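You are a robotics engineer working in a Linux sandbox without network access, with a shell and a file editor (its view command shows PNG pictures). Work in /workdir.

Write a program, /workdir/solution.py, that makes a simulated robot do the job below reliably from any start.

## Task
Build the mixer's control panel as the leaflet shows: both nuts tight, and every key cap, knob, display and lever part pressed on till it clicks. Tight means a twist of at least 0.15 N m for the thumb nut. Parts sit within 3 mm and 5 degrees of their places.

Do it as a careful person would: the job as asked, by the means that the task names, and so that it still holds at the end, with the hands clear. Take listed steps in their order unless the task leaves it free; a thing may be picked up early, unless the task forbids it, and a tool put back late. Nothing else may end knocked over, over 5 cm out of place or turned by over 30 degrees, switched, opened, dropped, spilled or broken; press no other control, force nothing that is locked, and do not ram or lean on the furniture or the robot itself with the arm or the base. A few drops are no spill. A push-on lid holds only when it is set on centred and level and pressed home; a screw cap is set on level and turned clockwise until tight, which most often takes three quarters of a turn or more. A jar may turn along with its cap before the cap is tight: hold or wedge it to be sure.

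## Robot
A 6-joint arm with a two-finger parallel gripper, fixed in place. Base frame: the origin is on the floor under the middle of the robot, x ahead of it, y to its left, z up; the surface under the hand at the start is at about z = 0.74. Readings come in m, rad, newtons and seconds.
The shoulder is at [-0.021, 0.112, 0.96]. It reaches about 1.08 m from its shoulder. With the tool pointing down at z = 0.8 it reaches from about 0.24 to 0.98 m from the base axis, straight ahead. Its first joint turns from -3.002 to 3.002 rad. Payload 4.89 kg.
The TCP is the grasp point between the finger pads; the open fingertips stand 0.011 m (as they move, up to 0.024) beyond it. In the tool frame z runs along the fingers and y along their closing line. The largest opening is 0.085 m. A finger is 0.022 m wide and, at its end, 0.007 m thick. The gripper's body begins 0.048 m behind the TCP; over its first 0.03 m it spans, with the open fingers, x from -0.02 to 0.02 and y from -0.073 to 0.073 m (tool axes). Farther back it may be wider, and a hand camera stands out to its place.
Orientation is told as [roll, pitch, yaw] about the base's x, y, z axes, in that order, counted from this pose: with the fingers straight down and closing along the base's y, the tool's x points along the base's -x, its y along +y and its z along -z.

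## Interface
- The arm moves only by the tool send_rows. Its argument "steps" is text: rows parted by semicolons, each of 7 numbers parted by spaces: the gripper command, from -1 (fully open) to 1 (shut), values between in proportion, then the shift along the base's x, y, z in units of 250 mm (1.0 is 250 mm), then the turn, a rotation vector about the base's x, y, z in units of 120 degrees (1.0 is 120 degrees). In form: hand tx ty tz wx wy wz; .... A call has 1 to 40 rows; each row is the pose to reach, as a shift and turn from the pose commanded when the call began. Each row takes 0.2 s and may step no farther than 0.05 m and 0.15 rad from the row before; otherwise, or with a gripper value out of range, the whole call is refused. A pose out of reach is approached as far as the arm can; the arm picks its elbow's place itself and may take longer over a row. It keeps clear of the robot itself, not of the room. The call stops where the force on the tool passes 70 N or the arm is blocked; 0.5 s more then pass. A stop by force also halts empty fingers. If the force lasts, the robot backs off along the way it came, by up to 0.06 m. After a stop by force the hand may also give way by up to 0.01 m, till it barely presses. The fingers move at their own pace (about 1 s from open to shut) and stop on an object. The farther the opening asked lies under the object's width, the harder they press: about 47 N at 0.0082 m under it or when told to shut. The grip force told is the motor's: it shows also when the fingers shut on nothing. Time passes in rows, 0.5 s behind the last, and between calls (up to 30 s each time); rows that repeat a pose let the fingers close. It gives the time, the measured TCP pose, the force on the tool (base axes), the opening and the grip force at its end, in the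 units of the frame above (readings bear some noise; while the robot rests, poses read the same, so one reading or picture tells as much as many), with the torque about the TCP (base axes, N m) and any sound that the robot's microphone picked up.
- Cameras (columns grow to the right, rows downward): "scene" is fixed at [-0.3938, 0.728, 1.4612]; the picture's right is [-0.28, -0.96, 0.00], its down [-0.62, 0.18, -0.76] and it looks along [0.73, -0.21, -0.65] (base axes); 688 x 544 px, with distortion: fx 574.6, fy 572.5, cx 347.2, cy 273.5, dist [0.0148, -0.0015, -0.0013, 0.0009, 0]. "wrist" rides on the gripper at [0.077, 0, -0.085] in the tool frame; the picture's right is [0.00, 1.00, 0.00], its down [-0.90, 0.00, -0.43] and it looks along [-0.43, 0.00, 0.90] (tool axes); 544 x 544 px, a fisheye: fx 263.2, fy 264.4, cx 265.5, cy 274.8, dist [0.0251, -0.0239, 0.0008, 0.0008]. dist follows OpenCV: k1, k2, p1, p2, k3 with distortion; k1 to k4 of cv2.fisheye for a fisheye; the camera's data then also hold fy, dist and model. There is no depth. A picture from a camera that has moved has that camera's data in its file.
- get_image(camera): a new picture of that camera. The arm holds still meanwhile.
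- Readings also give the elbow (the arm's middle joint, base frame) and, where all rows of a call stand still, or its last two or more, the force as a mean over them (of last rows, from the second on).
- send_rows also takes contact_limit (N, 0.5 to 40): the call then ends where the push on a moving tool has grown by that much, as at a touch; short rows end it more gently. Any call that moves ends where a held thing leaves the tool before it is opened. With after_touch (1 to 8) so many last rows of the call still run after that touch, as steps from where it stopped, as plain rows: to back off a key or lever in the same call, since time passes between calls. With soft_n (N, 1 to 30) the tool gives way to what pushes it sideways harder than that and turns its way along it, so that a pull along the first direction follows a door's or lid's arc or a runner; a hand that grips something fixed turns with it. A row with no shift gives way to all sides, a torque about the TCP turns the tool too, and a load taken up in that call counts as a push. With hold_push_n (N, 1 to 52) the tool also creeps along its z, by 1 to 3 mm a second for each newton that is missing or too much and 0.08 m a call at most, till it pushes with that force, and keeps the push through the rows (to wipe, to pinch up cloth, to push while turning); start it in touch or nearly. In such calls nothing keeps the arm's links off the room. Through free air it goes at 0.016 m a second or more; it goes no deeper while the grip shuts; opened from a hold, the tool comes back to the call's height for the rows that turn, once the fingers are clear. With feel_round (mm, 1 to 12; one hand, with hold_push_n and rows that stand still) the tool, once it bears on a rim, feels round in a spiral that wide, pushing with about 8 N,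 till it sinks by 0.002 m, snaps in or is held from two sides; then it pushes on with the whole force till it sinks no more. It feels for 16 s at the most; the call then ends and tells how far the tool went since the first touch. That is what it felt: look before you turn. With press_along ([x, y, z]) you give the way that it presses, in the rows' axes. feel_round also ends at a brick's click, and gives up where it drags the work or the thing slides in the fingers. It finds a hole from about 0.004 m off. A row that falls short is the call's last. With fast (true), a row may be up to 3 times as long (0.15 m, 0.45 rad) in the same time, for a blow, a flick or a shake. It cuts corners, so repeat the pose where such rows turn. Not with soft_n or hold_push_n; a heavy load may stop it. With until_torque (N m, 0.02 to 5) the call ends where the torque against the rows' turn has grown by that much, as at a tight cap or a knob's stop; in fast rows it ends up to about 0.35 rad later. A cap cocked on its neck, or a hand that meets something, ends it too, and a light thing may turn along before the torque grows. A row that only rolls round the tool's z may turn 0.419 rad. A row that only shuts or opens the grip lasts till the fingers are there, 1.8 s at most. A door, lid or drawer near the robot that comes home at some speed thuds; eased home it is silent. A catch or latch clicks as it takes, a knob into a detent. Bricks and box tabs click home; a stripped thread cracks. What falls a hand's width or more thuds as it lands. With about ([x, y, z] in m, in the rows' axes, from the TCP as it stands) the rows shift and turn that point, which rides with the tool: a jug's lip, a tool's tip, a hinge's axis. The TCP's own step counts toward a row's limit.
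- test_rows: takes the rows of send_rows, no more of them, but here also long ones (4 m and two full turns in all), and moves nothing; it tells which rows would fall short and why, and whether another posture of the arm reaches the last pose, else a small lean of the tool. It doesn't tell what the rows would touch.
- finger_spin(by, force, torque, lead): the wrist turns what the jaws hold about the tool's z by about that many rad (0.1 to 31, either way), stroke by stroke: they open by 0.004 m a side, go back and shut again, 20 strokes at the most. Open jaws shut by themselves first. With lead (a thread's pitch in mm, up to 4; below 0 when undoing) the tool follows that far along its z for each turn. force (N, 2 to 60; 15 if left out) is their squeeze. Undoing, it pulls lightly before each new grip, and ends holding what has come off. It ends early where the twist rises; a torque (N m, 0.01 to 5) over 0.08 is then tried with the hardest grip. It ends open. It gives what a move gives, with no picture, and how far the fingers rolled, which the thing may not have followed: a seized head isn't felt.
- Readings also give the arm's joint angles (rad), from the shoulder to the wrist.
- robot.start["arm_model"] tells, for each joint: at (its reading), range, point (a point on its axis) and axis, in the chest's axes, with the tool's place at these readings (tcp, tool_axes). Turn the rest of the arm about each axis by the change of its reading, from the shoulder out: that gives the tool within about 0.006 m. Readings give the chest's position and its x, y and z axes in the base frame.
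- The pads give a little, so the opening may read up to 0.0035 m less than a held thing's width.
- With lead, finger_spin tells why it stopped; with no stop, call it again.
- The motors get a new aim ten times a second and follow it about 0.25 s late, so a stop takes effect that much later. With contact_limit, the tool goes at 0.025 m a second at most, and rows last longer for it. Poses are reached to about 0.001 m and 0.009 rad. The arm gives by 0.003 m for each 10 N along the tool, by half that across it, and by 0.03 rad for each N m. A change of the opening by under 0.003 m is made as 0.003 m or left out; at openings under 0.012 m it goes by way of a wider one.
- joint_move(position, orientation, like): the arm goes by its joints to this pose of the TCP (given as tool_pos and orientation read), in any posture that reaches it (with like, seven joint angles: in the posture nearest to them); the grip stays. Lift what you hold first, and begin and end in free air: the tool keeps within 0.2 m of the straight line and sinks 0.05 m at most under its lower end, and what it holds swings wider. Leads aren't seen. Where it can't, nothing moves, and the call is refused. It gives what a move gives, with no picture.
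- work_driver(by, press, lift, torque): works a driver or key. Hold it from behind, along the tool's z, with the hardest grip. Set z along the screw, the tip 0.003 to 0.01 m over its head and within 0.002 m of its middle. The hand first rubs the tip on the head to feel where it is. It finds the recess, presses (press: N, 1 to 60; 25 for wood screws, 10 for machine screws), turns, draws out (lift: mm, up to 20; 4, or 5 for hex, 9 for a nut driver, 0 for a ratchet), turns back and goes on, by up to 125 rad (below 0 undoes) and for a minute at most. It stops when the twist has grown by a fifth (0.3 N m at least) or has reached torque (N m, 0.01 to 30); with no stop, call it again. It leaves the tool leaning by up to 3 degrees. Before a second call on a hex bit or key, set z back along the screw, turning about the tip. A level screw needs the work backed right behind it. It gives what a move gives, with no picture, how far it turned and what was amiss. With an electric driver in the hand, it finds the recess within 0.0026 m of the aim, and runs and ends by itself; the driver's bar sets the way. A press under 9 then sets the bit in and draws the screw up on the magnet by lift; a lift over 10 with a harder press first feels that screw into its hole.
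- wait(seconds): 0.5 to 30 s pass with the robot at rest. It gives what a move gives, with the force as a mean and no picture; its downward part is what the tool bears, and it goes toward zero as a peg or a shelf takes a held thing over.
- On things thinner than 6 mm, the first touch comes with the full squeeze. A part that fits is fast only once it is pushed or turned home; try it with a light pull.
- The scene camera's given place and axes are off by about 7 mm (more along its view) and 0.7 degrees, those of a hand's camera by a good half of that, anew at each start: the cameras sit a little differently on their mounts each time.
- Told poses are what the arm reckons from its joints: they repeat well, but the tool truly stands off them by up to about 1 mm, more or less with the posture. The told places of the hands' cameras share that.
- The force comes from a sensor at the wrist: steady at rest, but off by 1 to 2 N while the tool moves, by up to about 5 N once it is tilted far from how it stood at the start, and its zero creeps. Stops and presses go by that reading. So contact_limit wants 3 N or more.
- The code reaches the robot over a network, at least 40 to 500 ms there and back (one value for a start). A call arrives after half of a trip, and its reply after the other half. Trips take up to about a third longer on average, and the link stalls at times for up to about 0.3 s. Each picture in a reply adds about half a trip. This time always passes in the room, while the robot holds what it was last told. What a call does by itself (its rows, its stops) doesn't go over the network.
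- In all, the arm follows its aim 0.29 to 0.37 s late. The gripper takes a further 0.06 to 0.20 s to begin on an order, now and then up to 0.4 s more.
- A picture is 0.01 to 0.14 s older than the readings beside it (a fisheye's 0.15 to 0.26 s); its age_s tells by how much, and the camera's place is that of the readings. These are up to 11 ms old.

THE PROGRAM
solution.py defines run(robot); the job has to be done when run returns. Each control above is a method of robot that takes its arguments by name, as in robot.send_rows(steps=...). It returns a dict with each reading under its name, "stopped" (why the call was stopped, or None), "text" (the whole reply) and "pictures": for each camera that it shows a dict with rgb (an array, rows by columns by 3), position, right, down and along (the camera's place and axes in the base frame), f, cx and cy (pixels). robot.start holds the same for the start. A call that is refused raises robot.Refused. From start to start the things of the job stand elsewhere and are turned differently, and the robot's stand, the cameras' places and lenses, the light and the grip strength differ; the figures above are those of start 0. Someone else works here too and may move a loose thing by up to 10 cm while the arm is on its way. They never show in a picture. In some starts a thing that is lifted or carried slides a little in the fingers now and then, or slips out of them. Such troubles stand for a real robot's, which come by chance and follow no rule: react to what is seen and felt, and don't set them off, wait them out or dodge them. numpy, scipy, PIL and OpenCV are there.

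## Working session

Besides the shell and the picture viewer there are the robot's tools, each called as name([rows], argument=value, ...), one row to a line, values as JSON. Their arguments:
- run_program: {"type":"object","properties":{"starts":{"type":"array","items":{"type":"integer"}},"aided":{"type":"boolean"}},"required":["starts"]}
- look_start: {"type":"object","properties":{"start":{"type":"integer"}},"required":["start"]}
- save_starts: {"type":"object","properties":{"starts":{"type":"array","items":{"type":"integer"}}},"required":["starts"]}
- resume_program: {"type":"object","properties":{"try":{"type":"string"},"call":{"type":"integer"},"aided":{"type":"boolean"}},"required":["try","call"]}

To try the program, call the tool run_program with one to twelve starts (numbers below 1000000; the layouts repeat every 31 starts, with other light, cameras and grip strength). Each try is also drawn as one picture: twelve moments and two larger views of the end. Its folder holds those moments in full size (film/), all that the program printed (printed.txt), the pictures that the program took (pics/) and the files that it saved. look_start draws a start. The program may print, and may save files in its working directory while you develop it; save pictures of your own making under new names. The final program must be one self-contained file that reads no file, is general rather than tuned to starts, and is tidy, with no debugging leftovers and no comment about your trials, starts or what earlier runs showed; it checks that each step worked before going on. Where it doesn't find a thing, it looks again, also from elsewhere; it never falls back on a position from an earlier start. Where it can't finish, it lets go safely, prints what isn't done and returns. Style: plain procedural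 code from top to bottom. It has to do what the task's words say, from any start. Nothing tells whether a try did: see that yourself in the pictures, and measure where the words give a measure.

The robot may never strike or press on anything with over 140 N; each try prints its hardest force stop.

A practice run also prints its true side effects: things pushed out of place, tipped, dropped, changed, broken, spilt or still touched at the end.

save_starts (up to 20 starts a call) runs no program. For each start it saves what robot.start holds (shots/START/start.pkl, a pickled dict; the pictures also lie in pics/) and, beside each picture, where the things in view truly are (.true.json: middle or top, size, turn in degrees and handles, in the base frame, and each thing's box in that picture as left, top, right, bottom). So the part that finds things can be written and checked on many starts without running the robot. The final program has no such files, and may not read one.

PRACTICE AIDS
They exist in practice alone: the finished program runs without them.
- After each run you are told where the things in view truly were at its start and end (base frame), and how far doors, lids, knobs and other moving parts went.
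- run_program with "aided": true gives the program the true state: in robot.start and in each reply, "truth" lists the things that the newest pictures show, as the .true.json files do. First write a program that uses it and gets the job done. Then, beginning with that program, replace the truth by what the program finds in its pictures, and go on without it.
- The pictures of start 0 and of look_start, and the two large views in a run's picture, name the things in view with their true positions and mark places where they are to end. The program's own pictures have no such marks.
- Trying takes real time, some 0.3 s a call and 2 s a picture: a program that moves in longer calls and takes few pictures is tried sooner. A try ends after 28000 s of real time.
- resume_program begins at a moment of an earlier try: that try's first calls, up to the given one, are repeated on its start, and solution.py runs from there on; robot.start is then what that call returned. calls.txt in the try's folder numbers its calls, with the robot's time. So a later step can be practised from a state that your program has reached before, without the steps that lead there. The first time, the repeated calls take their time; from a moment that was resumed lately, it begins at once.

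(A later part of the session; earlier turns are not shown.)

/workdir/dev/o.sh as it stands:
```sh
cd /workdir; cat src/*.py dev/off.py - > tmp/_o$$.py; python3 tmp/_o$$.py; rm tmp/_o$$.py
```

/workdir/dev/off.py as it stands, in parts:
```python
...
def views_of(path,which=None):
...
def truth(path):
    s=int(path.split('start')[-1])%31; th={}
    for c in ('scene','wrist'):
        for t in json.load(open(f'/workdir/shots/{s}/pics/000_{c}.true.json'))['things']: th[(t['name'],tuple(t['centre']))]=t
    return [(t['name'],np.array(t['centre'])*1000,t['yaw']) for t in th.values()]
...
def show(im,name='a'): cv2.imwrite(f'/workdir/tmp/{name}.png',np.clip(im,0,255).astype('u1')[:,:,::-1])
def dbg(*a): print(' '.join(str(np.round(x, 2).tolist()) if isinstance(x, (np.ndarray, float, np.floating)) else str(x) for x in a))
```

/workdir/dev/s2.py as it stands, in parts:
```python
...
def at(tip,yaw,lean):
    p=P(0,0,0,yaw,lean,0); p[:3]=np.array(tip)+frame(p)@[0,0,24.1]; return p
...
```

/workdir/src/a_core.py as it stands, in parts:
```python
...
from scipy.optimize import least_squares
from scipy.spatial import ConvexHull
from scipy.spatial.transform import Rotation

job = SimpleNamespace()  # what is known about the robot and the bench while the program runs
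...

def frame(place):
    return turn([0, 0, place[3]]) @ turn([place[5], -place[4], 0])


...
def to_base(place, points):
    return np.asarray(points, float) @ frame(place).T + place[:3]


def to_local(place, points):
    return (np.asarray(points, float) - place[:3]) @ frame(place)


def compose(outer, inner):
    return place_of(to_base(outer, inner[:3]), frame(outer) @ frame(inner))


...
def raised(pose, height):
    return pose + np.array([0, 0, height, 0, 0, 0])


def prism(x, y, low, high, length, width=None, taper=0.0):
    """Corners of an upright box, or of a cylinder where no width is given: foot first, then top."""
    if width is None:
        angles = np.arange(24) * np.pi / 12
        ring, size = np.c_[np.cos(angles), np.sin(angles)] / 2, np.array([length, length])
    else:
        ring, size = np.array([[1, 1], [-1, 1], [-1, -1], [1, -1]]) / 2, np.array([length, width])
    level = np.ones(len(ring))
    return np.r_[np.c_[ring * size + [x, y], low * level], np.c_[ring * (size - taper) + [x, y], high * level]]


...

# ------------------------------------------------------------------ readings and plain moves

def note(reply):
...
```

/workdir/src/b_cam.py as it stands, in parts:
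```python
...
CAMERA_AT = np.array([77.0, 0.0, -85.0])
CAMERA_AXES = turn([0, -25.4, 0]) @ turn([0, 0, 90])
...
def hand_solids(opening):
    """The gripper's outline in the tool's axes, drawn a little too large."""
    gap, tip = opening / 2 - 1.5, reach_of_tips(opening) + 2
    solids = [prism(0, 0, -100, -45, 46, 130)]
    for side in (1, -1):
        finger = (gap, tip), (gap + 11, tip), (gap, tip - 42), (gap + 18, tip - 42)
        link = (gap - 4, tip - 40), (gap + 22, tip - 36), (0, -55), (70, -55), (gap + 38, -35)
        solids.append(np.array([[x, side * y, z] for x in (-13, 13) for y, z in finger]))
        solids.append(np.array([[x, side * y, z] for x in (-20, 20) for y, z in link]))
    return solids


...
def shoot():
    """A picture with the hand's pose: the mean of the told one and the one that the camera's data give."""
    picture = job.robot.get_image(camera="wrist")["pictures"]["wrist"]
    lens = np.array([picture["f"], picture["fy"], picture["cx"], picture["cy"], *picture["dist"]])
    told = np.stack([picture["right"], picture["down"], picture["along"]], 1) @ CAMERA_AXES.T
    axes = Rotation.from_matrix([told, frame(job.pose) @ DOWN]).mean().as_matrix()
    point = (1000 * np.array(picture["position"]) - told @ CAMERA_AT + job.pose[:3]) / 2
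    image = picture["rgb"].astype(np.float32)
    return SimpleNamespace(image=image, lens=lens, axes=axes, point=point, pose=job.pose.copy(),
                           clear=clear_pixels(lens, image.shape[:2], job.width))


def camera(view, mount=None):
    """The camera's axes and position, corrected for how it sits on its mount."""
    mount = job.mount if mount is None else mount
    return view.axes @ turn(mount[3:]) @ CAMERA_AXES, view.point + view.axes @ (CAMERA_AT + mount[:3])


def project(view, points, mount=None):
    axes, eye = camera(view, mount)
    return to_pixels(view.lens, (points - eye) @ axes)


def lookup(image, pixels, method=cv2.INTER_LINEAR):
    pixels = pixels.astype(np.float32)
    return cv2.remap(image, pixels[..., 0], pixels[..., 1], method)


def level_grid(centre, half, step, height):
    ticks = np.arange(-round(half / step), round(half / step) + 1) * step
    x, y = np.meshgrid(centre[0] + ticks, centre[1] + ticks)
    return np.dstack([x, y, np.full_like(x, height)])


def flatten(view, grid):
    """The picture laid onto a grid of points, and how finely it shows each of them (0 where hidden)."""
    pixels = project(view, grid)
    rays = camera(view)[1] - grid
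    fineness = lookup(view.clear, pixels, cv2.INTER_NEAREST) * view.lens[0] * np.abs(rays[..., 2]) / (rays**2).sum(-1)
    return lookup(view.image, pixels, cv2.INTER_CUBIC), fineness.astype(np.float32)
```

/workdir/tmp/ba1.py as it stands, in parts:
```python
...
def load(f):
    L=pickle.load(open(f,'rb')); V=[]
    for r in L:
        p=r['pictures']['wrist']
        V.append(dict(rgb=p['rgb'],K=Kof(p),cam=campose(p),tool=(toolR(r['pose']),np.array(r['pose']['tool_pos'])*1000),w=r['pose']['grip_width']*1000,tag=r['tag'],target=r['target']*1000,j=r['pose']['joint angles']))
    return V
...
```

View /workdir/tmp/a.png

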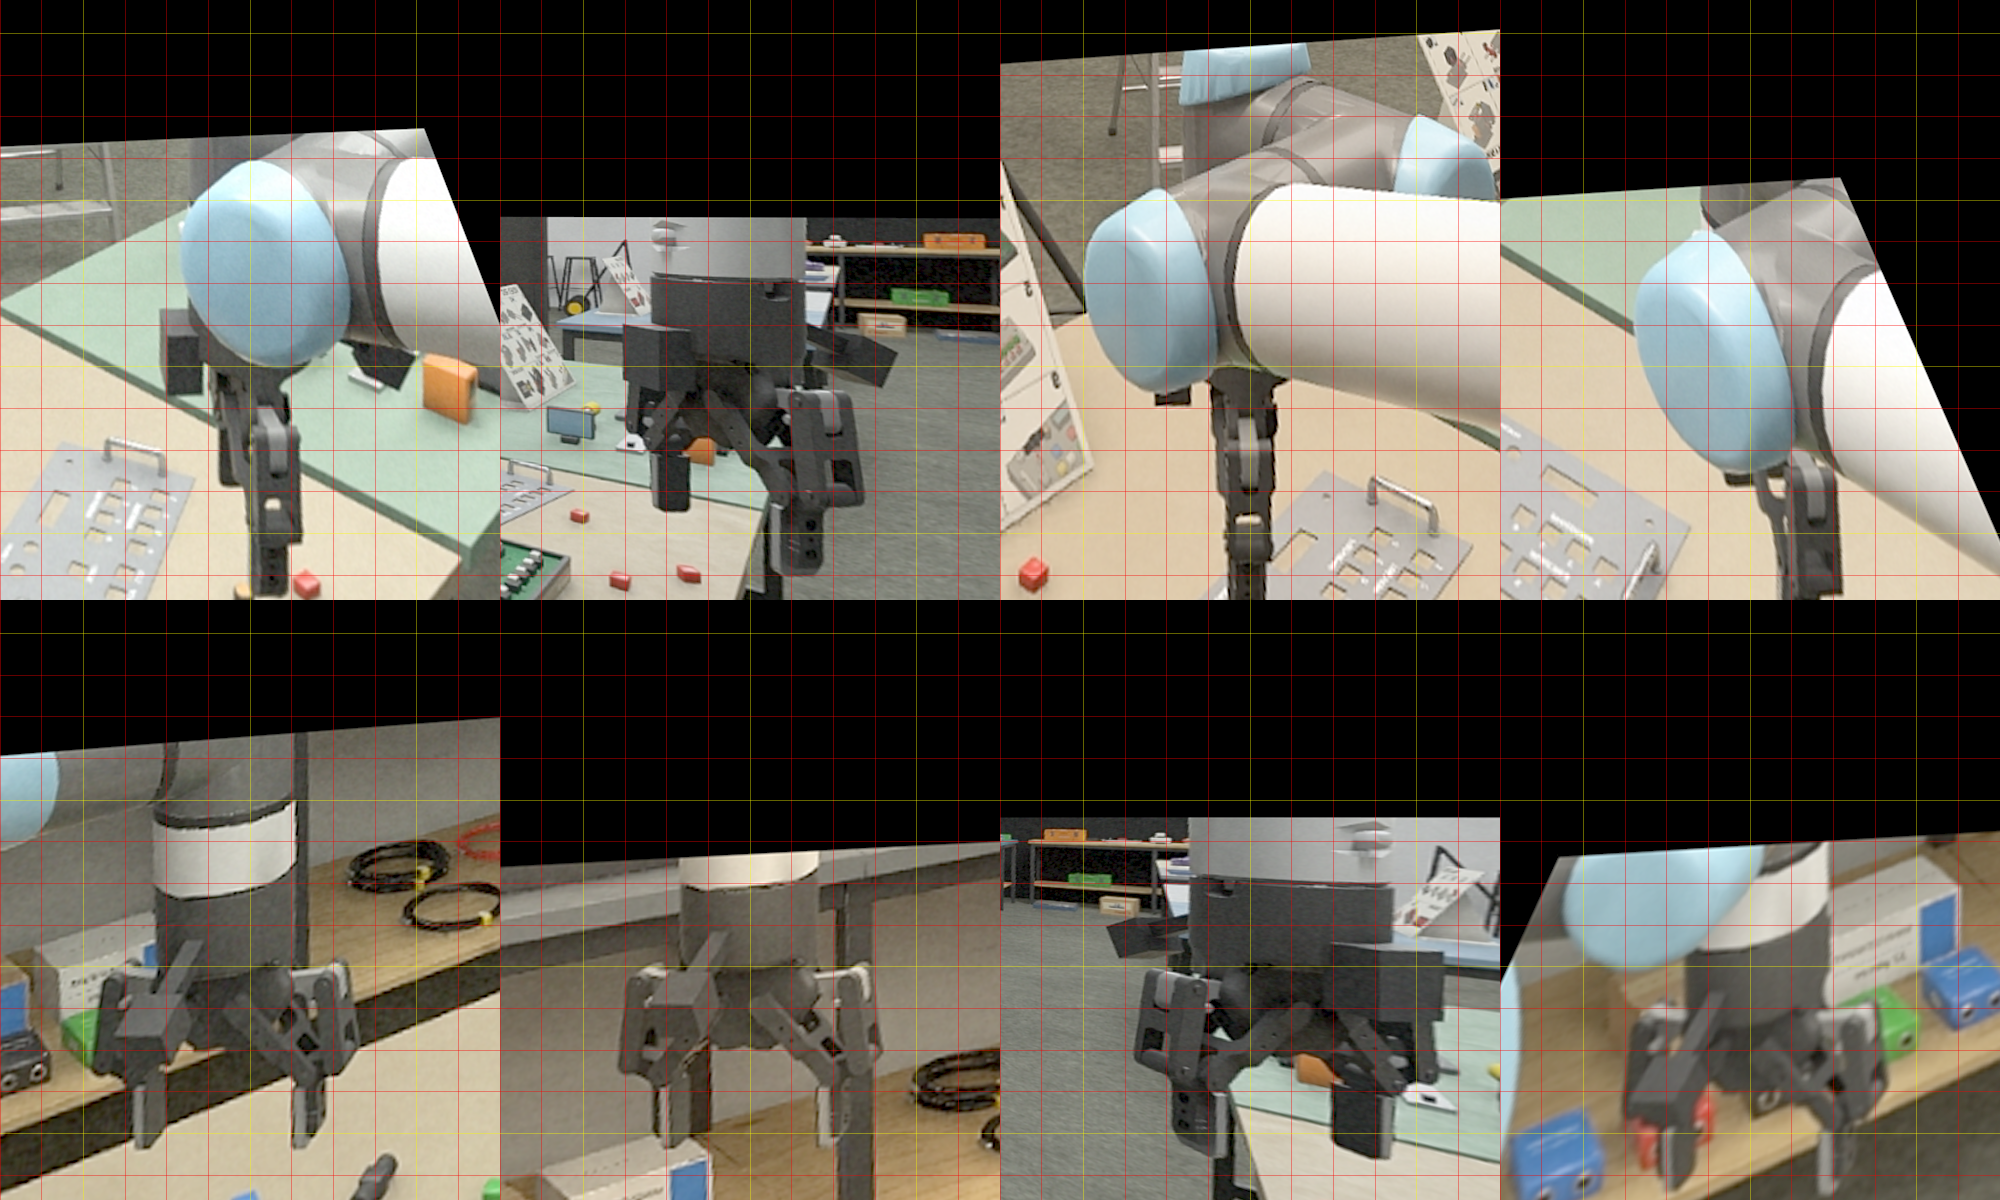

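```bash
cd /workdir; python3 - <<'E'
s=open('src/a_core.py').read()
a=s.index('def prism('); b=s.index('# ------------------------------------------------------------------ readings')
s=s[:a].rstrip()+'\n\n\n'+s[b:]
s=s.replace("from scipy.spatial import ConvexHull\n","")
s=s.replace('''def frame(place):''','''def at(x=0.0, y=0.0, z=0.0, yaw=0.0, pitch=0.0, roll=0.0):
    return np.array([x, y, z, yaw, pitch, roll], float)


def frame(place):''')
s=s.replace("return pose + np.array([0, 0, height, 0, 0, 0])","return pose + at(z=height)")
shapes='''# ------------------------------------------------------------------ the kit


def solid(x, y, low, high, length, width=None, edges=None, shade=0):
    """An upright box, or a cylinder where no width is given.

    edges names those to look for in a picture: "outline", "top", "both" of these, the "far" edges of
    the top, or the near edges of a "hole". shade is 1 where it is brighter than its surroundings
    and -1 where it is darker.
    """
    if width is None:
        angles = np.arange(24) * np.pi / 12
        ring = np.c_[np.cos(angles), np.sin(angles)] * length / 2
    else:
        ring = np.array([[1, 1], [-1, 1], [-1, -1], [1, -1]]) * [length / 2, width / 2]
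    corners = np.array([[x + a, y + b, z] for z in (low, high) for a, b in ring])
    return SimpleNamespace(corners=corners, edges=edges, shade=shade)


def moved(solids, place):
    return [SimpleNamespace(**{**vars(s), "corners": to_base(place, s.corners)}) for s in solids]


def extent(solids):
    corners = np.vstack([s.corners for s in solids])
    return corners.min(0), corners.max(0)


CAP_COLOURS = ("red", "green", "blue", "white", "yellow")
KEYS = [("red", x, -8) for x in (-95, -67, -39, -11)] + [("green", x, -52) for x in (-95, -67, -39, -11)]
KEYS += [("blue", 41, -8), ("white", 26, -52), ("yellow", 56, -52)]
STUDS, SHAFTS, HEADER, LEVER = [(-108, 58), (108, 58)], [(32, 46), (66, 46)], (-30, 46), (96, -31)
RIM = 33.0

# The leaflet's steps after the face plate: the part, its seat on the chassis, and the top of what takes it.
STEPS = [("nut", at(x, y, 36), 48) for x, y in STUDS]
STEPS += [(colour, at(x, y, 37), 42.8) for colour, x, y in KEYS]
STEPS += [("knob", at(x, y, 36.6), 46.5) for x, y in SHAFTS]
STEPS += [("display", at(*HEADER, 36), 44), ("upright stem", at(*LEVER, 38), 49), ("grip", at(*LEVER, 83), 90)]

POSTS = {(x, y): [solid(x, y, 27, 37.6, 15, 15, "outline", -1), solid(x, y, 37.6, 42.8, 9.2, 9.2, "top", 1)]
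         for _, x, y in KEYS}
POSTS |= {p: [solid(*p, 27, 34, 12, None, "top", 1), solid(*p, 34, 48, 5.2, None, "outline")] for p in STUDS}
POSTS |= {p: [solid(*p, 27, 36, 10.3, None, "top", 1), solid(*p, 36, 46.5, 4.8, None, "outline")] for p in SHAFTS}
POSTS[HEADER] = [solid(*HEADER, 27, 37.5, 52, 16, "outline", -1), solid(*HEADER, 37.5, 44, 38, 6, "top", 1)]
POSTS[LEVER] = [solid(*LEVER, 27, 38, 20, 26, "top"), solid(*LEVER, 38, 49, 8, 8, "top")]

CUTOUTS = {(x, y): solid(x, y, 0, 3, 18, 18, "hole") for _, x, y in KEYS}
CUTOUTS |= {p: solid(*p, 0, 3, 7.4, None, "hole") for p in STUDS}
CUTOUTS |= {p: solid(*p, 0, 3, 15, None, "hole") for p in SHAFTS}
CUTOUTS |= {HEADER: solid(*HEADER, 0, 3, 55, 19, "hole"), LEVER: solid(*LEVER, 0, 3, 23, 29, "hole")}
HANDLES = [solid(x, -15, 22, 31, 9, 79) for x in (-130, 130)]
HANDLES += [solid(x, y, 3, 22, 11) for x in (-130, 130) for y in (-50, 20)]

# Each part's x runs along the finger pads and its y along their closing line.
SHAPES = {colour: [solid(0, 0, 0, 14.5, 19, 19, "outline")] for colour in CAP_COLOURS}
SHAPES |= {
    "nut": [solid(0, 0, 4, 16.3, 21.8, None, "both"), solid(0, 0, 16.2, 16.3, 6.5, None, "top", -1)],
    "knob": [solid(0, 0, 0, 18, 18.8, None, "outline", -1), solid(0, 0, 18, 18.3, 15.2, None, "top", 1)],
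    "display": [solid(0, 0, 0, 15.3, 71.3, 30.8, "outline", -1), solid(0, 0, 15.3, 15.5, 63.3, 23.2, "top", 1)],
    "grip": [solid(0, 0, 0, 20, 19.5, 19, "outline", -1),
             *moved([solid(0, 0, -28.5, 28.5, 17.2, None, "outline", -1)], at(z=10.4, pitch=90))],
    "stem": [solid(0, 0, 0, 18, 20, 17.6, "both"), solid(22.5, 0, 3, 14, 25, 11.6, "both"),
             solid(38.5, 0, 4.5, 12, 7, 8, "both")],
    "upright stem": [solid(0, 0, 0, 20, 17.6, 17.6, "both"), solid(0, 0, 20, 45, 11.6, 11.6, "both"),
                     solid(0, 0, 45, 52, 8, 8, "both")],
    "plate": [solid(0, 0, 0, 3, 280, 160, "far"), *CUTOUTS.values(), *HANDLES],
    "chassis": [solid(0, 0, 0, 27, 280, 160), solid(0, 0, RIM - 0.2, RIM, 280, 160, "far", -1),
                *(s for post in POSTS.values() for s in post)],
}


'''
s=s.replace('# ------------------------------------------------------------------ readings',shapes+'# ------------------------------------------------------------------ readings')
open('src/a_core.py','w').write(s)
s=open('src/b_cam.py').read()
s=s.replace("solids = [prism(0, 0, -100, -45, 46, 130)]","solids = [solid(0, 0, -100, -45, 46, 130).corners]")
s=s.replace("link = (gap - 4, tip - 40), (gap + 22, tip - 36), (0, -55), (70, -55), (gap + 38, -35)","link = (gap - 4, tip - 40), (gap + 18, tip - 40), (0, -55), (64, -55), (gap / 2 + 45, -40)")
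s=s.replace('''    """A picture with the hand's pose: the mean of the told one and the one that the camera's data give."""
''','')
s=s.replace('''    point = (1000 * np.array(picture["position"]) - told @ CAMERA_AT + job.pose[:3]) / 2
''','').replace("point=point, ","").replace("view.point +","view.pose[:3] +")
open('src/b_cam.py','w').write(s)
E
cat > src/c_fit.py <<'E'


# ------------------------------------------------------------------ matching shapes to pictures


def along_edges(corners, pairs):
    """Points along some edges of a solid, with the direction of the edge at each."""
    points, ways = [np.empty((0, 3))], [np.empty((0, 3))]
    for a, b in pairs:
        length = np.linalg.norm(corners[b] - corners[a])
        count, spare = int(np.clip(length / 2.5, 1, 40)), 1 / length if length > 5 else 0
        shares = spare + (np.arange(count) + 0.5) / count * (1 - 2 * spare)
        points.append(corners[a] + np.outer(shares, corners[b] - corners[a]))
        ways.append(np.tile((corners[b] - corners[a]) / length, (count, 1)))
    return np.vstack(points), np.vstack(ways)


def top_pairs(corners):
    count = len(corners) // 2
    return {frozenset((count + i, count + (i + 1) % count)) for i in range(count)}


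def behind(eye, points, corners):
    """Which points the box round these corners hides from the eye."""
    rays = points - eye + 1e-9
    first, last = (corners.min(0) + 0.4 - eye) / rays, (corners.max(0) - 0.4 - eye) / rays
    enter, leave = np.minimum(first, last).max(1), np.maximum(first, last).min(1)
    return (enter < leave) & (enter < 1) & (leave > 0) & (np.ptp(corners, axis=0).min() > 0.8)


def visible_edges(view, solids, place):
    """Points on a shape's edges that this picture shows: in the shape's axes, as pixels, and their normals."""
    eye = to_local(place, camera(view)[1])
    rows = [np.empty((0, 11))]
    for index, s in enumerate(solids):
        depth = eye[2] - s.corners[:, 2:]
        if s.edges and depth.min() > 5:
            hull = cv2.convexHull(np.float32(1000 * (s.corners - eye)[:, :2] / depth), returnPoints=False).ravel()
            outline, top = {frozenset(p) for p in zip(hull, np.roll(hull, 1))}, top_pairs(s.corners)
            pairs = {"outline": outline, "top": top, "both": outline | top, "far": top & outline, "hole": top - outline}
            points, ways = along_edges(s.corners, pairs[s.edges])
            middle = s.corners[0 if s.edges == "outline" else len(s.corners) // 2:].mean(0)
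            rows.append(np.c_[points, ways, (middle - points) / 20, np.tile([s.shade, index], (len(points), 1))])
    rows = np.vstack(rows)
    for index, s in enumerate(solids):
        if s.edges != "hole":
            rows = rows[(rows[:, 10] == index) | ~behind(eye, rows[:, :3], s.corners)]
    pixels, ahead, inside = (project(view, to_base(place, rows[:, :3] + shift))
                             for shift in (0, rows[:, 3:6] / 10, rows[:, 6:9]))
    normals = (ahead - pixels) @ [[0, 1], [-1, 0]]
    normals /= np.linalg.norm(normals, axis=1, keepdims=True) + 1e-12
    normals *= np.sign(((pixels - inside) * normals).sum(1, keepdims=True))
    column, row = np.clip(pixels, 0, np.array(view.clear.shape[::-1]) - 1).astype(int).T
    seen = view.clear[row, column] > 0
    return rows[seen, :3], pixels[seen], normals[seen], rows[seen, 9]


def nearest_edges(view, pixels, normals, shades, reach):
    """How far along each normal the picture has an edge of the right sense, and how strong it is."""
    if not len(pixels):
        return np.zeros(0), np.zeros(0)
    steps = np.arange(-reach - 1, reach + 1.1, 0.5)
    line, across = pixels[:, None] + steps[:, None] * normals[:, None], (normals @ [[0, 1], [-1, 0]])[:, None]
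    profile = np.mean([lookup(view.image, line + k * across, cv2.INTER_CUBIC) for k in (-1, 0, 1)], axis=0)
    profile = 255 * (np.maximum(profile, 0) / 255) ** 1.4
    slope = profile[:, 2:] - profile[:, :-2]
    strength = np.linalg.norm(slope, axis=2) * (slope.sum(2) * shades[:, None] <= 0)
    before, here, after = strength[:, :-2], strength[:, 1:-1], strength[:, 2:]
    peaks = here * (here >= before) * (here > after)
    best = np.arange(len(pixels)), (peaks * np.exp(-((steps[2:-2] / reach) ** 2))).argmax(1)
    finer = (before - after)[best] / np.minimum((before - 2 * here + after)[best], -1e-6) / 4
    return steps[2:-2][best[1]] + np.clip(finer, -0.5, 0.5), peaks[best]


def support(views, solids, place):
    """The share of a shape's visible edge points that lie on edges in the pictures; 0 where too few show."""
    hits = []
    for view in views:
        offsets, strengths = nearest_edges(view, *visible_edges(view, solids, place)[1:], 2.5)
        hits += list((np.abs(offsets) < 1.2) & (strengths > 5))
    return np.sum(hits) / max(len(hits), 10)


def fit(views, solids, place, spread, reaches=(4, 2.5, 2), mount_spread=at()):
    """Moves a shape, and the camera on its mount, within about the given spreads till the edges match."""
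    spread = np.r_[spread, mount_spread]
    free, mount = np.diag(spread)[spread > 0], job.mount
    values, start = np.zeros(len(free)), place

    def misses(trial):
        change = trial @ free
        there = compose(start, change[:6])
        errors = [((project(view, to_base(there, points), mount + change[6:]) - pixels) * normals).sum(1) * weights
                  for view, points, pixels, normals, weights in matches]
        return np.concatenate([*errors, trial / 2])

    for reach in reaches:
        matches = []
        for view in views:
            points, pixels, normals, shades = visible_edges(view, solids, place)
            offsets, strengths = nearest_edges(view, pixels, normals, shades, reach)
            weights = np.minimum(strengths / 25, 1) * (strengths > 4)
            matches.append((view, points, pixels + offsets[:, None] * normals, normals, weights))
        values = least_squares(misses, values, loss="cauchy", f_scale=reach / 5, max_nfev=10).x
        place, job.mount = compose(start, (values @ free)[:6]), mount + (values @ free)[6:]
    return place


def edge_field(image):
    """The direction of the edge at each pixel, as a doubled angle; about 1 long at a clear edge."""
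    dx, dy = cv2.Sobel(image, -1, 1, 0) / 8, cv2.Sobel(image, -1, 0, 1) / 8
    field = np.dstack([(dx * dx - dy * dy).mean(2), (2 * dx * dy).mean(2)])
    return field / (np.linalg.norm(field, axis=2, keepdims=True) + 16)


def doubled(normals):
    return np.stack([normals[..., 0] ** 2 - normals[..., 1] ** 2, 2 * normals[..., 0] * normals[..., 1]], -1)


def scan(views, solids, places, span, step=1.0):
    """The best match among these places, each also shifted up to span along its own x and y."""
    shifts = np.array(list(product(*(np.arange(-round(s / step), round(s / step) + 1) * step for s in span))))
    fields = [cv2.GaussianBlur(edge_field(view.image), (0, 0), 0.8) * view.clear[..., None] for view in views]
    best = -np.inf, places[0]
    for place in places:
        total, count = -0.001 * np.linalg.norm(shifts, axis=1), 10
        for view, field in zip(views, fields):
            points, pixels, normals, _ = visible_edges(view, solids, place)
            if len(points):
                slopes = [project(view, to_base(place, points + unit)) - pixels for unit in np.eye(3)[:2]]
                found = lookup(field, pixels[:, None] + np.einsum("sk,knp->nsp", shifts, slopes))
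                total, count = total + np.einsum("nsp,np->s", found, doubled(normals)), count + len(points)
        if total.max() / count > best[0]:
            best = total.max() / count, compose(place, at(*shifts[total.argmax()]))
    return best[1]


def sweep(views, solids, centre, span, yaws, step=3.0):
    """Searches widely for a large flat shape by its level top edges; gives the best place for each yaw."""
    levels = {}
    for s in solids:
        if s.edges:
            levels.setdefault(round(s.corners[-1, 2]), []).append(np.hstack(along_edges(s.corners, top_pairs(s.corners))))
    radius = int(max(np.hypot(*s.corners[:, :2].T).max() for s in solids) / step) + 2
    margin = round(span / step)
    scores = np.zeros((len(yaws), 2 * margin + 1, 2 * margin + 1), np.float32)
    for height, rows in levels.items():
        rows, grid = np.vstack(rows), level_grid(centre, (margin + radius) * step, step, centre[2] + height)
        field, weight = 0, 0.05
        for view in views:
            image, fineness = flatten(view, grid)
            fineness = cv2.erode(fineness, np.ones((3, 3)))[..., None] ** 2
            field, weight = field + edge_field(image) * fineness, weight + fineness
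        field = cv2.GaussianBlur(field / weight, (0, 0), 0.7)
        for score, yaw in zip(scores, yaws):
            points, normals = rows[:, :3] @ frame(at(yaw=yaw)).T, rows[:, 3:] @ frame(at(yaw=yaw + 90)).T
            stencil = np.zeros((2 * radius + 1, 2 * radius + 1, 2), np.float32)
            np.add.at(stencil, tuple(np.round(points[:, 1::-1] / step + radius).astype(int).T), doubled(normals))
            score += cv2.matchTemplate(field, stencil, cv2.TM_CCORR)
    spots = [np.unravel_index(score.argmax(), score.shape) for score in scores]
    places = [centre + at((x - margin) * step, (y - margin) * step, 0, yaw) for (y, x), yaw in zip(spots, yaws)]
    return [places[i] for i in np.argsort(-scores.max((1, 2)))]
E
cat >> dev/off.py <<'E'
def overlay(v,solids,place,half=40,n=300,centre=None):
    axes,eye=camera(v); c=to_base(place,[0,0,8]) if centre is None else np.array(centre,float); d=c-eye; D=np.linalg.norm(d); d=d/D
    r=-(axes[:,0]-d*(axes[:,0]@d)); r/=np.linalg.norm(r); dn=np.cross(d,r)
    X,Y=np.meshgrid(np.linspace(-half,half,n),np.linspace(-half,half,n))
    im=np.clip(lookup(v.image,project(v,c+X[...,None]*r+Y[...,None]*dn),cv2.INTER_CUBIC),0,255).astype('u1')
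    W=to_base(place,visible_edges(v,solids,place)[0])-eye; W=W/(W@d)[:,None]*D
    for x,y in zip(W@r,W@dn): cv2.circle(im,(int((x/half+1)/2*(n-1)*16),int((y/half+1)/2*(n-1)*16)),14,(255,0,255),-1,cv2.LINE_AA,4)
    return im
def oldviews(path):
    out=[]; job.sounds=''; job.table=740.; job.shoulder=np.array([60.,0,960])
    for r in pickle.load(open(path+'/log.pkl','rb')):
        if 'wrist' not in r['pictures']: continue
        note(r['pose']); job.robot=SimpleNamespace(get_image=lambda camera:r); v=shoot(); v.tag=r['tag']; v.target=r['target']*1000; v.width=job.width; v.told=r['pictures']['wrist']; out.append(v)
    return out
E
dev/o.sh <<'E'
for p in sorted(glob.glob('runs/013*')):
    V=views_of(p)[:7]; T=truth(p)
    for k in ('chassis','plate'):
        t0=time.time()
        S=SHAPES[k] if k=='plate' else [s for s in SHAPES[k] if round(s.corners[-1,2]) in(33,43)]
        P=sweep(V,S,at(480,640,740),450,np.arange(-180,180,3.)); t1=time.time()
        f=fit(V,SHAPES[k],P[0],at(9,9,0,3),(5,3,2)); t2=time.time()
        dbg(p[-2:],k,P[0][[0,1,3]],P[1][[0,1,3]],f[[0,1,3]],[(t[1][:2].tolist(),t[2]) for t in T if k in t[0]],support(V,SHAPES[k],f),support(V,SHAPES[k],f+at(yaw=180)),t1-t0,t2-t1)
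job.mount=np.zeros(6)
V=oldviews('runs/005_start0')[:15]
for name in ('tool','cam','mix'):
    job.mount=np.zeros(6); W=[SimpleNamespace(**vars(v)) for v in V]
    for v in W:
        t=v.told; told=np.stack([t["right"], t["down"], t["along"]], 1) @ CAMERA_AXES.T; c=1000*np.array(t['position'])-told@CAMERA_AT
        v.pose=v.pose.copy(); v.pose[:3]+=(c-v.pose[:3])*{'tool':0,'cam':1,'mix':.5}[name]
    t0=time.time(); f=fit(W,SHAPES['chassis'],at(362,570,740,-40),at(9,9,5,3),(6,4,2.5,2),at(4,4,4,.5,.5,.5))
    r=np.concatenate([nearest_edges(v,*visible_edges(v,SHAPES['chassis'],f)[1:],2)[0] for v in W])
    dbg(name,f,job.mount,support(W,SHAPES['chassis'],f),np.median(np.abs(r))*10,time.time()-t0)
E
```

```text
42 chassis [555.0, 544.0, -51.0] [555.0, 541.0, -54.0] [554.57, 542.68, -52.2] [([555.0, 547.0], -53.0)] 0.59 0.31 2.37 0.42
42 plate [342.0, 910.0, 144.0] [342.0, 910.0, 147.0] [343.77, 910.78, 142.82] [([340.0, 915.0], 144.0)] 0.61 0.34 1.18 0.13
43 chassis [552.0, 535.0, -135.0] [552.0, 538.0, -132.0] [552.93, 536.48, -133.36] [([553.0, 541.0], -133.0)] 0.86 0.44 2.43 0.4
43 plate [249.0, 865.0, -48.0] [249.0, 865.0, -45.0] [249.36, 863.54, -46.8] [([248.0, 868.0], -47.0)] 0.82 0.55 1.17 0.12
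49 chassis [489.0, 607.0, -45.0] [492.0, 604.0, -48.0] [490.66, 607.18, -44.85] [([495.0, 608.0], -45.0)] 0.57 0.35 2.24 0.42
49 plate [297.0, 955.0, -36.0] [297.0, 955.0, -33.0] [298.46, 954.3, -35.24] [([299.0, 951.0], -36.0)] 0.44 0.37 1.17 0.14
50 chassis [498.0, 436.0, -51.0] [498.0, 433.0, -54.0] [498.74, 435.02, -51.37] [([501.0, 431.0], -52.0)] 0.87 0.34 2.32 0.37
50 plate [321.0, 745.0, -45.0] [318.0, 745.0, -48.0] [318.68, 744.98, -45.95] [([322.0, 743.0], -46.0)] 0.65 0.43 1.17 0.15
56 chassis [546.0, 514.0, 129.0] [543.0, 514.0, -51.0] [547.76, 514.84, 129.39] [([548.0, 514.0], 129.0)] 0.42 0.33 2.46 0.45
56 plate [339.0, 802.0, -42.0] [546.0, 517.0, 129.0] [337.02, 800.29, -41.27] [([343.0, 802.0], -42.0)] 0.59 0.4 1.21 0.16
57 chassis [618.0, 559.0, -150.0] [618.0, 559.0, -153.0] [618.88, 558.16, -150.94] [([619.0, 561.0], -151.0)] 0.8 0.44 2.39 0.39
57 plate [420.0, 856.0, -42.0] [420.0, 853.0, -45.0] [418.36, 853.83, -42.68] [([418.0, 858.0], -43.0)] 0.8 0.49 1.21 0.15
tool [361.95, 569.65, 738.78, -40.05, -0.0, 0.0] [-1.86, -0.54, 3.26, -0.08, -0.07, -0.18] 0.9 2.94 2.49
cam [361.03, 568.8, 740.25, -40.1, -0.0, 0.0] [-1.36, -0.43, 2.56, -0.05, -0.09, -0.13] 0.9 2.97 2.53
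mix [361.49, 569.22, 739.52, -40.08, -0.0, 0.0] [-1.61, -0.49, 2.91, -0.06, -0.08, -0.16] 0.9 2.83 2.73
```

```bash
cd /workdir; dev/o.sh <<'E'
ims=[]
for p in sorted(glob.glob('runs/013*')):
    V=views_of(p)[:7]; T=truth(p); k='chassis'; t=[t for t in T if k in t[0]][0]
    f=fit(V,SHAPES[k],at(*t[1][:2],740,t[2]),at(9,9,0,3),(6,4))
    f=fit(V,SHAPES[k],f,at(9,9,3,3),(5,3,2),at(4,4,4,.5,.5,.5))
    dbg(p[-2:],f,job.mount,support(V,SHAPES[k],f),[np.round((fit([v],SHAPES[k],f,at(9,9,0,3))-f)[[0,1,3]],1).tolist() for v in V])
    print([round(v.told['age_s'],2) for v in V])
    # leaflet foot by a plain line search
    line=[solid(0,0,0,.1,420,.1,'top')]
    if p[-2:] in ('57','43','56'):
        a={'57':0,'43':0,'56':0}
    S=[solid(0,0,0,.1,420,.1,'top'),solid(0,135,265,265.1,420,.1,'top')]
    P=sweep(V,S,at(680,720,740),300,np.arange(-85,-5,2.)); dbg('leaf',P[0],P[1])
    L=P[0]+at(roll=63)
    a,b=np.meshgrid(np.arange(-240,240,.75),np.arange(320,-20,-.75)); g=to_base(L,np.dstack([a,b,0*a]))
    F=[flatten(v,g) for v in V[4:6]]; w=np.array([f[1]>0 for f in F])+1e-3
    ims.append((np.array([f[0] for f in F])*w[...,None]).sum(0)/w.sum(0)[...,None])
show(grid(ims,3))
E
```

```text
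42 [556.32, 546.97, 739.39, -52.6, -0.0, 0.0] [-1.82, -0.57, 6.2, -0.38, -0.26, 0.11] 0.88 [[-0.2, 0.1, -0.1], [0.0, -0.0, 0.0], [0.1, 0.1, 0.1], [-0.1, -0.1, 0.0], [-0.1, -0.1, -0.0], [0.2, -0.0, -0.0], [0.0, 0.0, 0.0]]
[0.23, 0.23, 0.23, 0.21, 0.23, 0.2, 0.21]
leaf [470.0, 531.0, 740.0, -53.0, 0.0, 0.0] [476.0, 513.0, 740.0, -51.0, 0.0, 0.0]
43 [552.46, 541.65, 740.91, -133.14, -0.0, 0.0] [-4.72, 3.16, -3.16, -0.05, 0.14, -0.16] 0.91 [[-0.2, 0.2, 0.0], [0.1, -0.1, 0.0], [0.0, 0.1, 0.0], [0.0, 0.0, 0.0], [-0.2, -0.0, -0.0], [0.2, -0.0, -0.0], [0.0, 0.0, 0.0]]
[0.18, 0.18, 0.18, 0.19, 0.2, 0.2, 0.18]
leaf [653.0, 762.0, 740.0, -49.0, 0.0, 0.0] [650.0, 765.0, 740.0, -51.0, 0.0, 0.0]
49 [494.4, 608.49, 739.91, -44.96, -0.0, 0.0] [-1.61, -1.67, 9.43, 0.05, 0.16, -0.06] 0.87 [[-0.1, -0.1, 0.1], [0.1, 0.2, 0.2], [-0.1, -0.1, -0.0], [0.1, -0.1, 0.0], [0.0, 0.0, -0.0], [-0.2, -0.2, 0.1], [0.0, 0.0, 0.0]]
[0.24, 0.26, 0.24, 0.23, 0.24, 0.23, 0.23]
leaf [479.0, 513.0, 740.0, -45.0, 0.0, 0.0] [455.0, 519.0, 740.0, -47.0, 0.0, 0.0]
50 [501.54, 430.03, 739.68, -52.05, -0.0, 0.0] [0.62, -4.65, 2.19, -0.04, 0.09, 0.66] 0.88 [[0.0, -0.0, -0.0], [-0.0, 0.0, -0.0], [0.0, -0.0, 0.0], [0.0, 0.0, -0.0], [0.3, -0.1, 0.1], [0.6, 1.4, -0.7], [0.0, 0.0, -0.0]]
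[0.22, 0.22, 0.24, 0.23, 0.22, 0.25, 0.23]
leaf [647.0, 651.0, 740.0, -33.0, 0.0, 0.0] [548.0, 519.0, 740.0, -53.0, 0.0, 0.0]
56 [549.11, 513.88, 739.22, 128.55, -0.0, 0.0] [-1.24, -1.58, -9.83, 0.5, -0.1, 0.08] 0.87 [[0.2, -0.3, 0.1], [-0.1, 0.2, -0.1], [0.2, -0.3, 0.1], [0.0, 0.0, 0.0], [0.1, 0.1, -0.0], [-0.2, -0.1, 0.1], [0.0, 0.0, 0.0]]
[0.23, 0.24, 0.24, 0.25, 0.24, 0.23, 0.23]
leaf [503.0, 450.0, 740.0, -45.0, 0.0, 0.0] [440.0, 507.0, 740.0, -51.0, 0.0, 0.0]
57 [617.94, 561.65, 738.81, -150.86, -0.0, 0.0] [0.38, 1.24, -1.01, -0.25, -0.3, -0.16] 0.93 [[0.0, -0.1, 0.1], [0.0, 0.0, 0.0], [-0.1, -0.0, 0.0], [0.0, 0.0, 0.0], [0.1, -0.0, -0.0], [-0.1, 0.0, -0.0], [0.8, 0.4, -0.4]]
[0.2, 0.22, 0.19, 0.19, 0.2, 0.2, 0.2]
leaf [413.0, 435.0, 740.0, -45.0, 0.0, 0.0] [422.0, 423.0, 740.0, -43.0, 0.0, 0.0]
```

View /workdir/tmp/a.png

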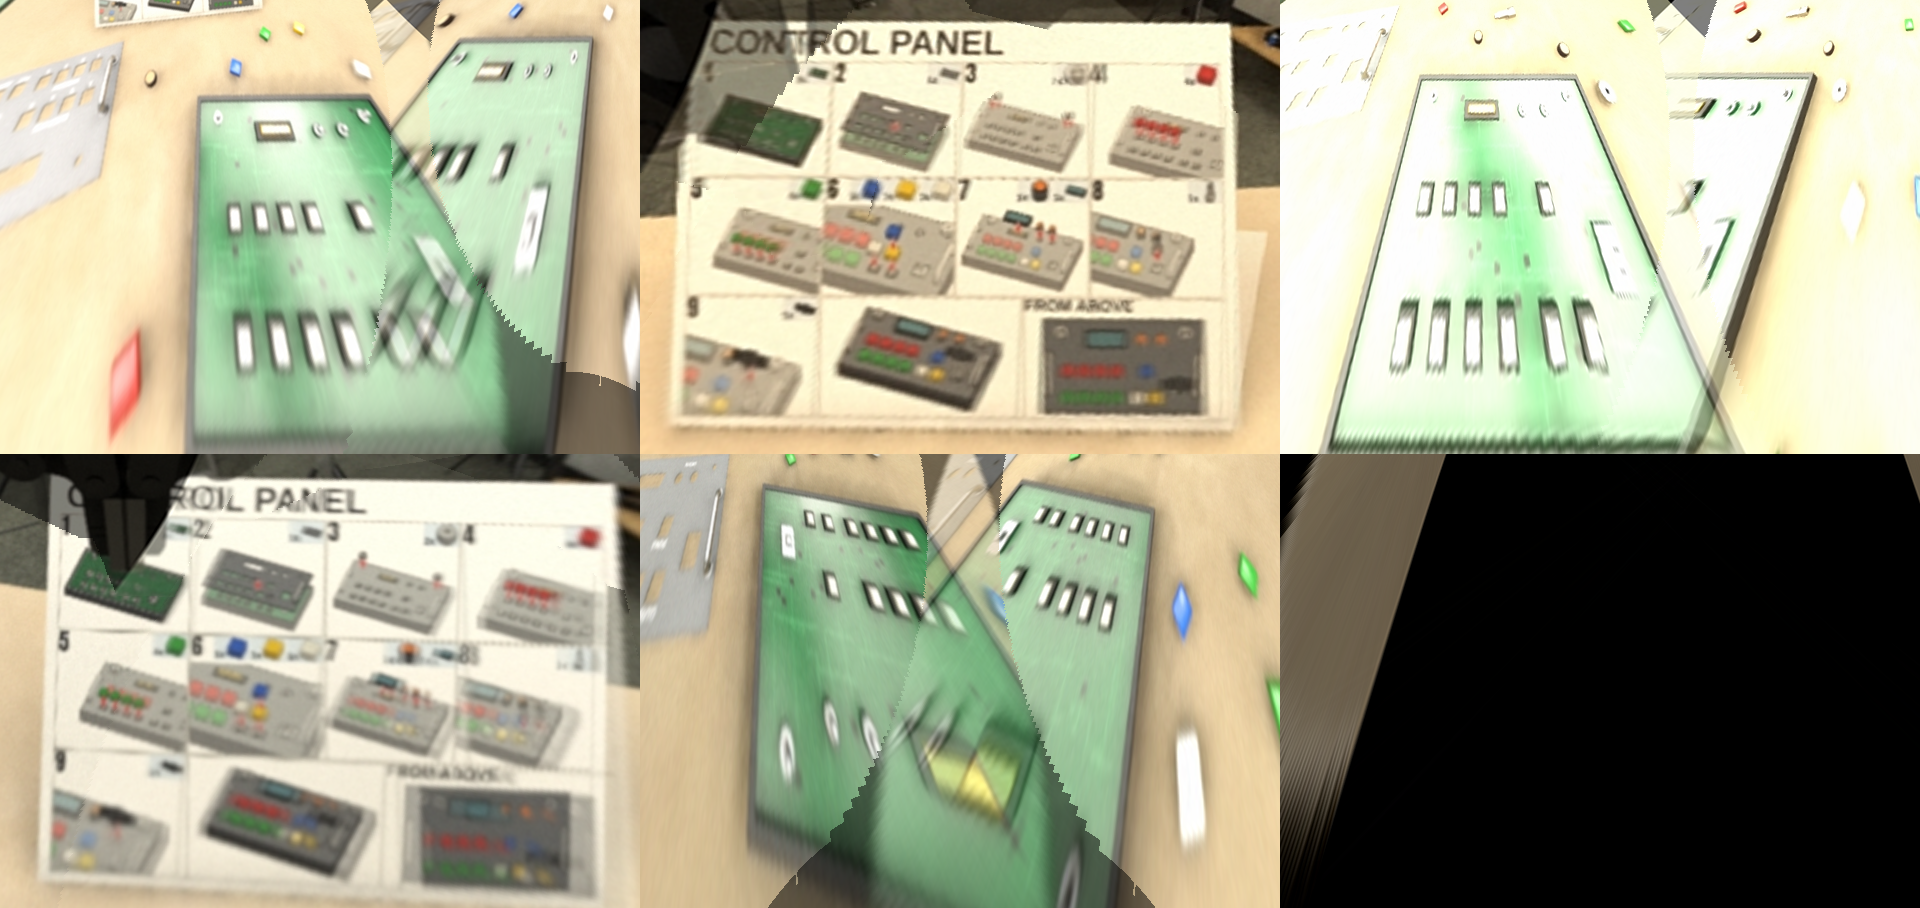

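```bash
cd /workdir; python3 - <<'E'
s=open('src/c_fit.py').read()
a=s.index('    levels = {}\n'); b=s.index('    radius = int(')
s=s[:a]+'''    edges = np.vstack([np.hstack(along_edges(s.corners, top_pairs(s.corners))) for s in solids if s.edges])
    edges = edges[np.abs(edges[:, 5]) < 0.01]
    levels = np.round(edges[:, 2])
'''+s[b:]
s=s.replace('''    for height, rows in levels.items():
        rows, grid = np.vstack(rows), level_grid''','''    for height in set(levels):
        rows, grid = edges[levels == height], level_grid''')
open('src/c_fit.py','w').write(s)
E
cat >> dev/off.py <<'E'
def calibrated(p,n=7):
    V=views_of(p)[:n]; t=[t for t in truth(p) if 'chassis' in t[0]][0]; S=SHAPES['chassis']
    f=fit(V,S,at(*t[1][:2],740,t[2]),at(9,9,0,3),(6,4)); job.panel=fit(V,S,f,at(9,9,3,3),(5,3,2),at(4,4,4,.5,.5,.5)); return V
E
dev/o.sh <<'E'
ims=[]
for p,L in (('43',at(653,762,740,-49)),('50',at(647,651,740,-33))):
    V=calibrated('runs/013_start'+p)
    S=moved([solid(0,150,-.2,0,420,300,'top')],at(roll=63))
    L=fit(V,S,L,at(20,20,0,3,0,3),(8,5,3,2)); dbg(L,support(V,S,L))
    L=compose(L,at(roll=63))
    a,b=np.meshgrid(np.arange(-240,240,.5),np.arange(320,-20,-.5)); g=to_base(L,np.dstack([a,b,0*a]))
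    F=[flatten(v,g) for v in V[3:7]]; w=np.array([f[1] for f in F])**2+1e-6
    im=(np.array([f[0] for f in F])*w[...,None]).sum(0)/w.sum(0)[...,None]
    im[::40,::4]=(255,0,0); im[::4,::40]=(255,0,0); im[640,:]=(0,0,255); im[:,480]=(0,0,255); ims.append(im)
show(grid(ims,2))
E
```

```text
[652.81, 768.84, 740.0, -49.29, -0.0, 1.24] 0.7
[645.94, 648.75, 740.0, -34.94, -0.0, 0.0] 0.62
```

View /workdir/tmp/a.png

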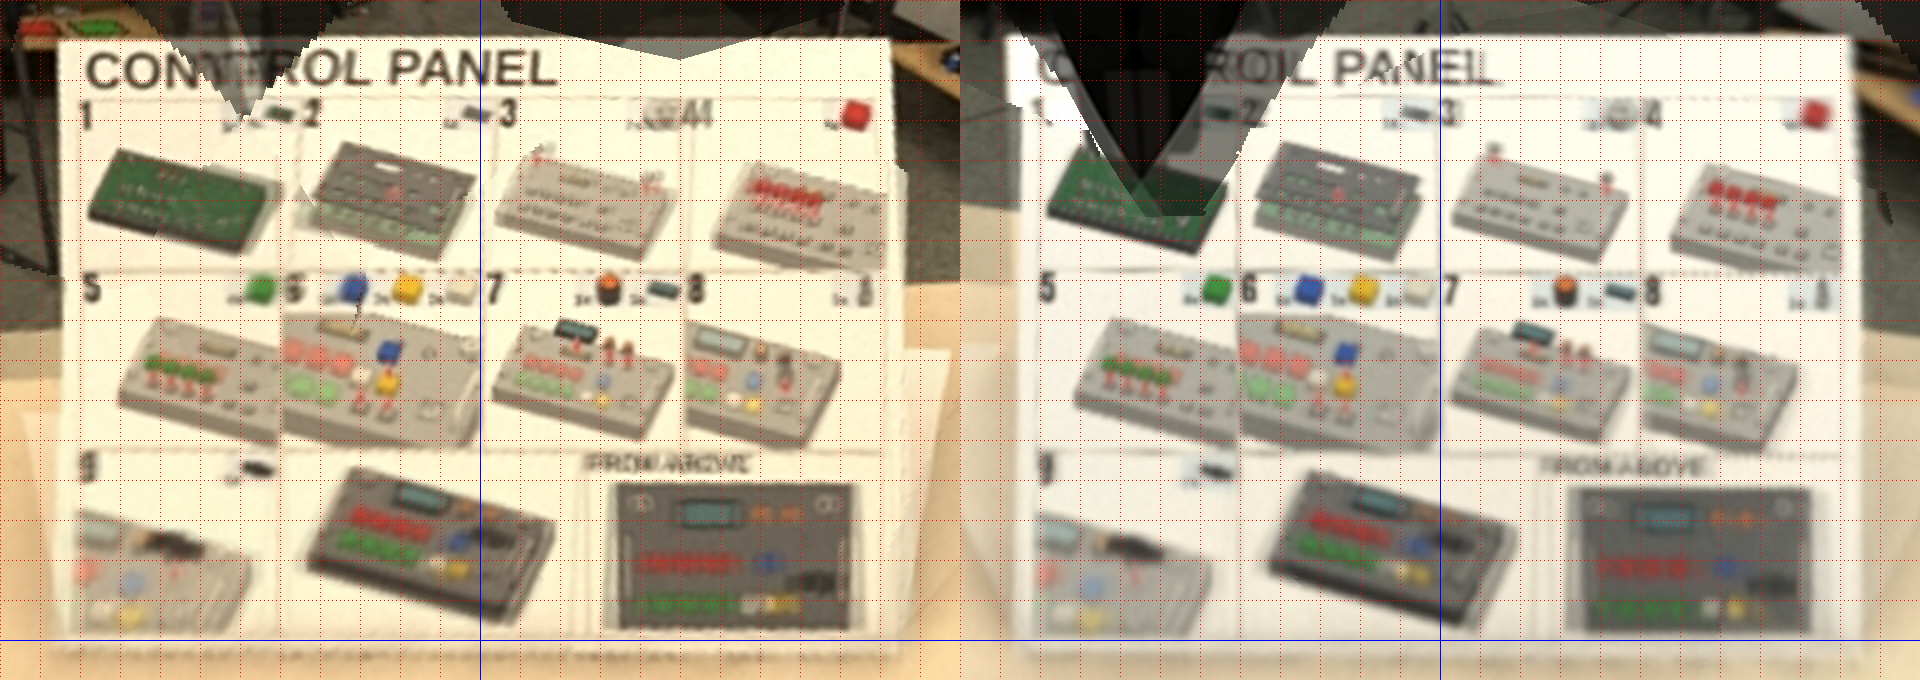

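```bash
cd /workdir; dev/o.sh <<'E'
from scipy.optimize import minimize
ims=[]
for p,L in (('43',at(653,769,740,-49.3)),('50',at(646,649,740,-35))):
    V=calibrated('runs/013_start'+p)
    a,b=np.meshgrid(np.arange(-195,195,3.),np.arange(280,5,-3.)); G=np.dstack([a,b,0*a])
    def pl(x): return compose(compose(L,at(0,x[0],0,x[1])),at(roll=x[2]))
    def cost(x):
        F=[flatten(v,to_base(pl(x),G)) for v in V]; c=0
        for i in range(7):
            for j in range(i):
                m=(F[i][1]>.15)&(F[j][1]>.15)
                if m.sum()>800: c+=np.corrcoef(F[i][0][m].mean(1),F[j][0][m].mean(1))[0,1]*m.sum()/m.size
        return -c
    r=minimize(cost,[0,0,63],method='Nelder-Mead',options=dict(initial_simplex=[[0,0,63],[-5,0,63],[0,1,63],[0,0,65]],xatol=.05,fatol=1e-3)); dbg(r.x,compose(L,at(0,r.x[0],0,r.x[1])))
    a,b=np.meshgrid(np.arange(-240,240,.5),np.arange(320,-20,-.5)); g=to_base(pl(r.x),np.dstack([a,b,0*a]))
    F=[flatten(v,g) for v in V[3:7]]; w=np.array([f[1] for f in F])**2+1e-6
    im=(np.array([f[0] for f in F])*w[...,None]).sum(0)/w.sum(0)[...,None]
    im[::40,::4]=(255,0,0); im[::4,::40]=(255,0,0); im[640,:]=(0,0,255); im[:,480]=(0,0,255); ims.append(im)
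show(grid(ims,2))
E
```

```text
[-13.62, -0.33, 59.67] [642.67, 760.12, 740.0, -49.63, -0.0, 0.0]
[-11.46, -0.43, 59.7] [639.43, 639.61, 740.0, -35.43, -0.0, 0.0]
```

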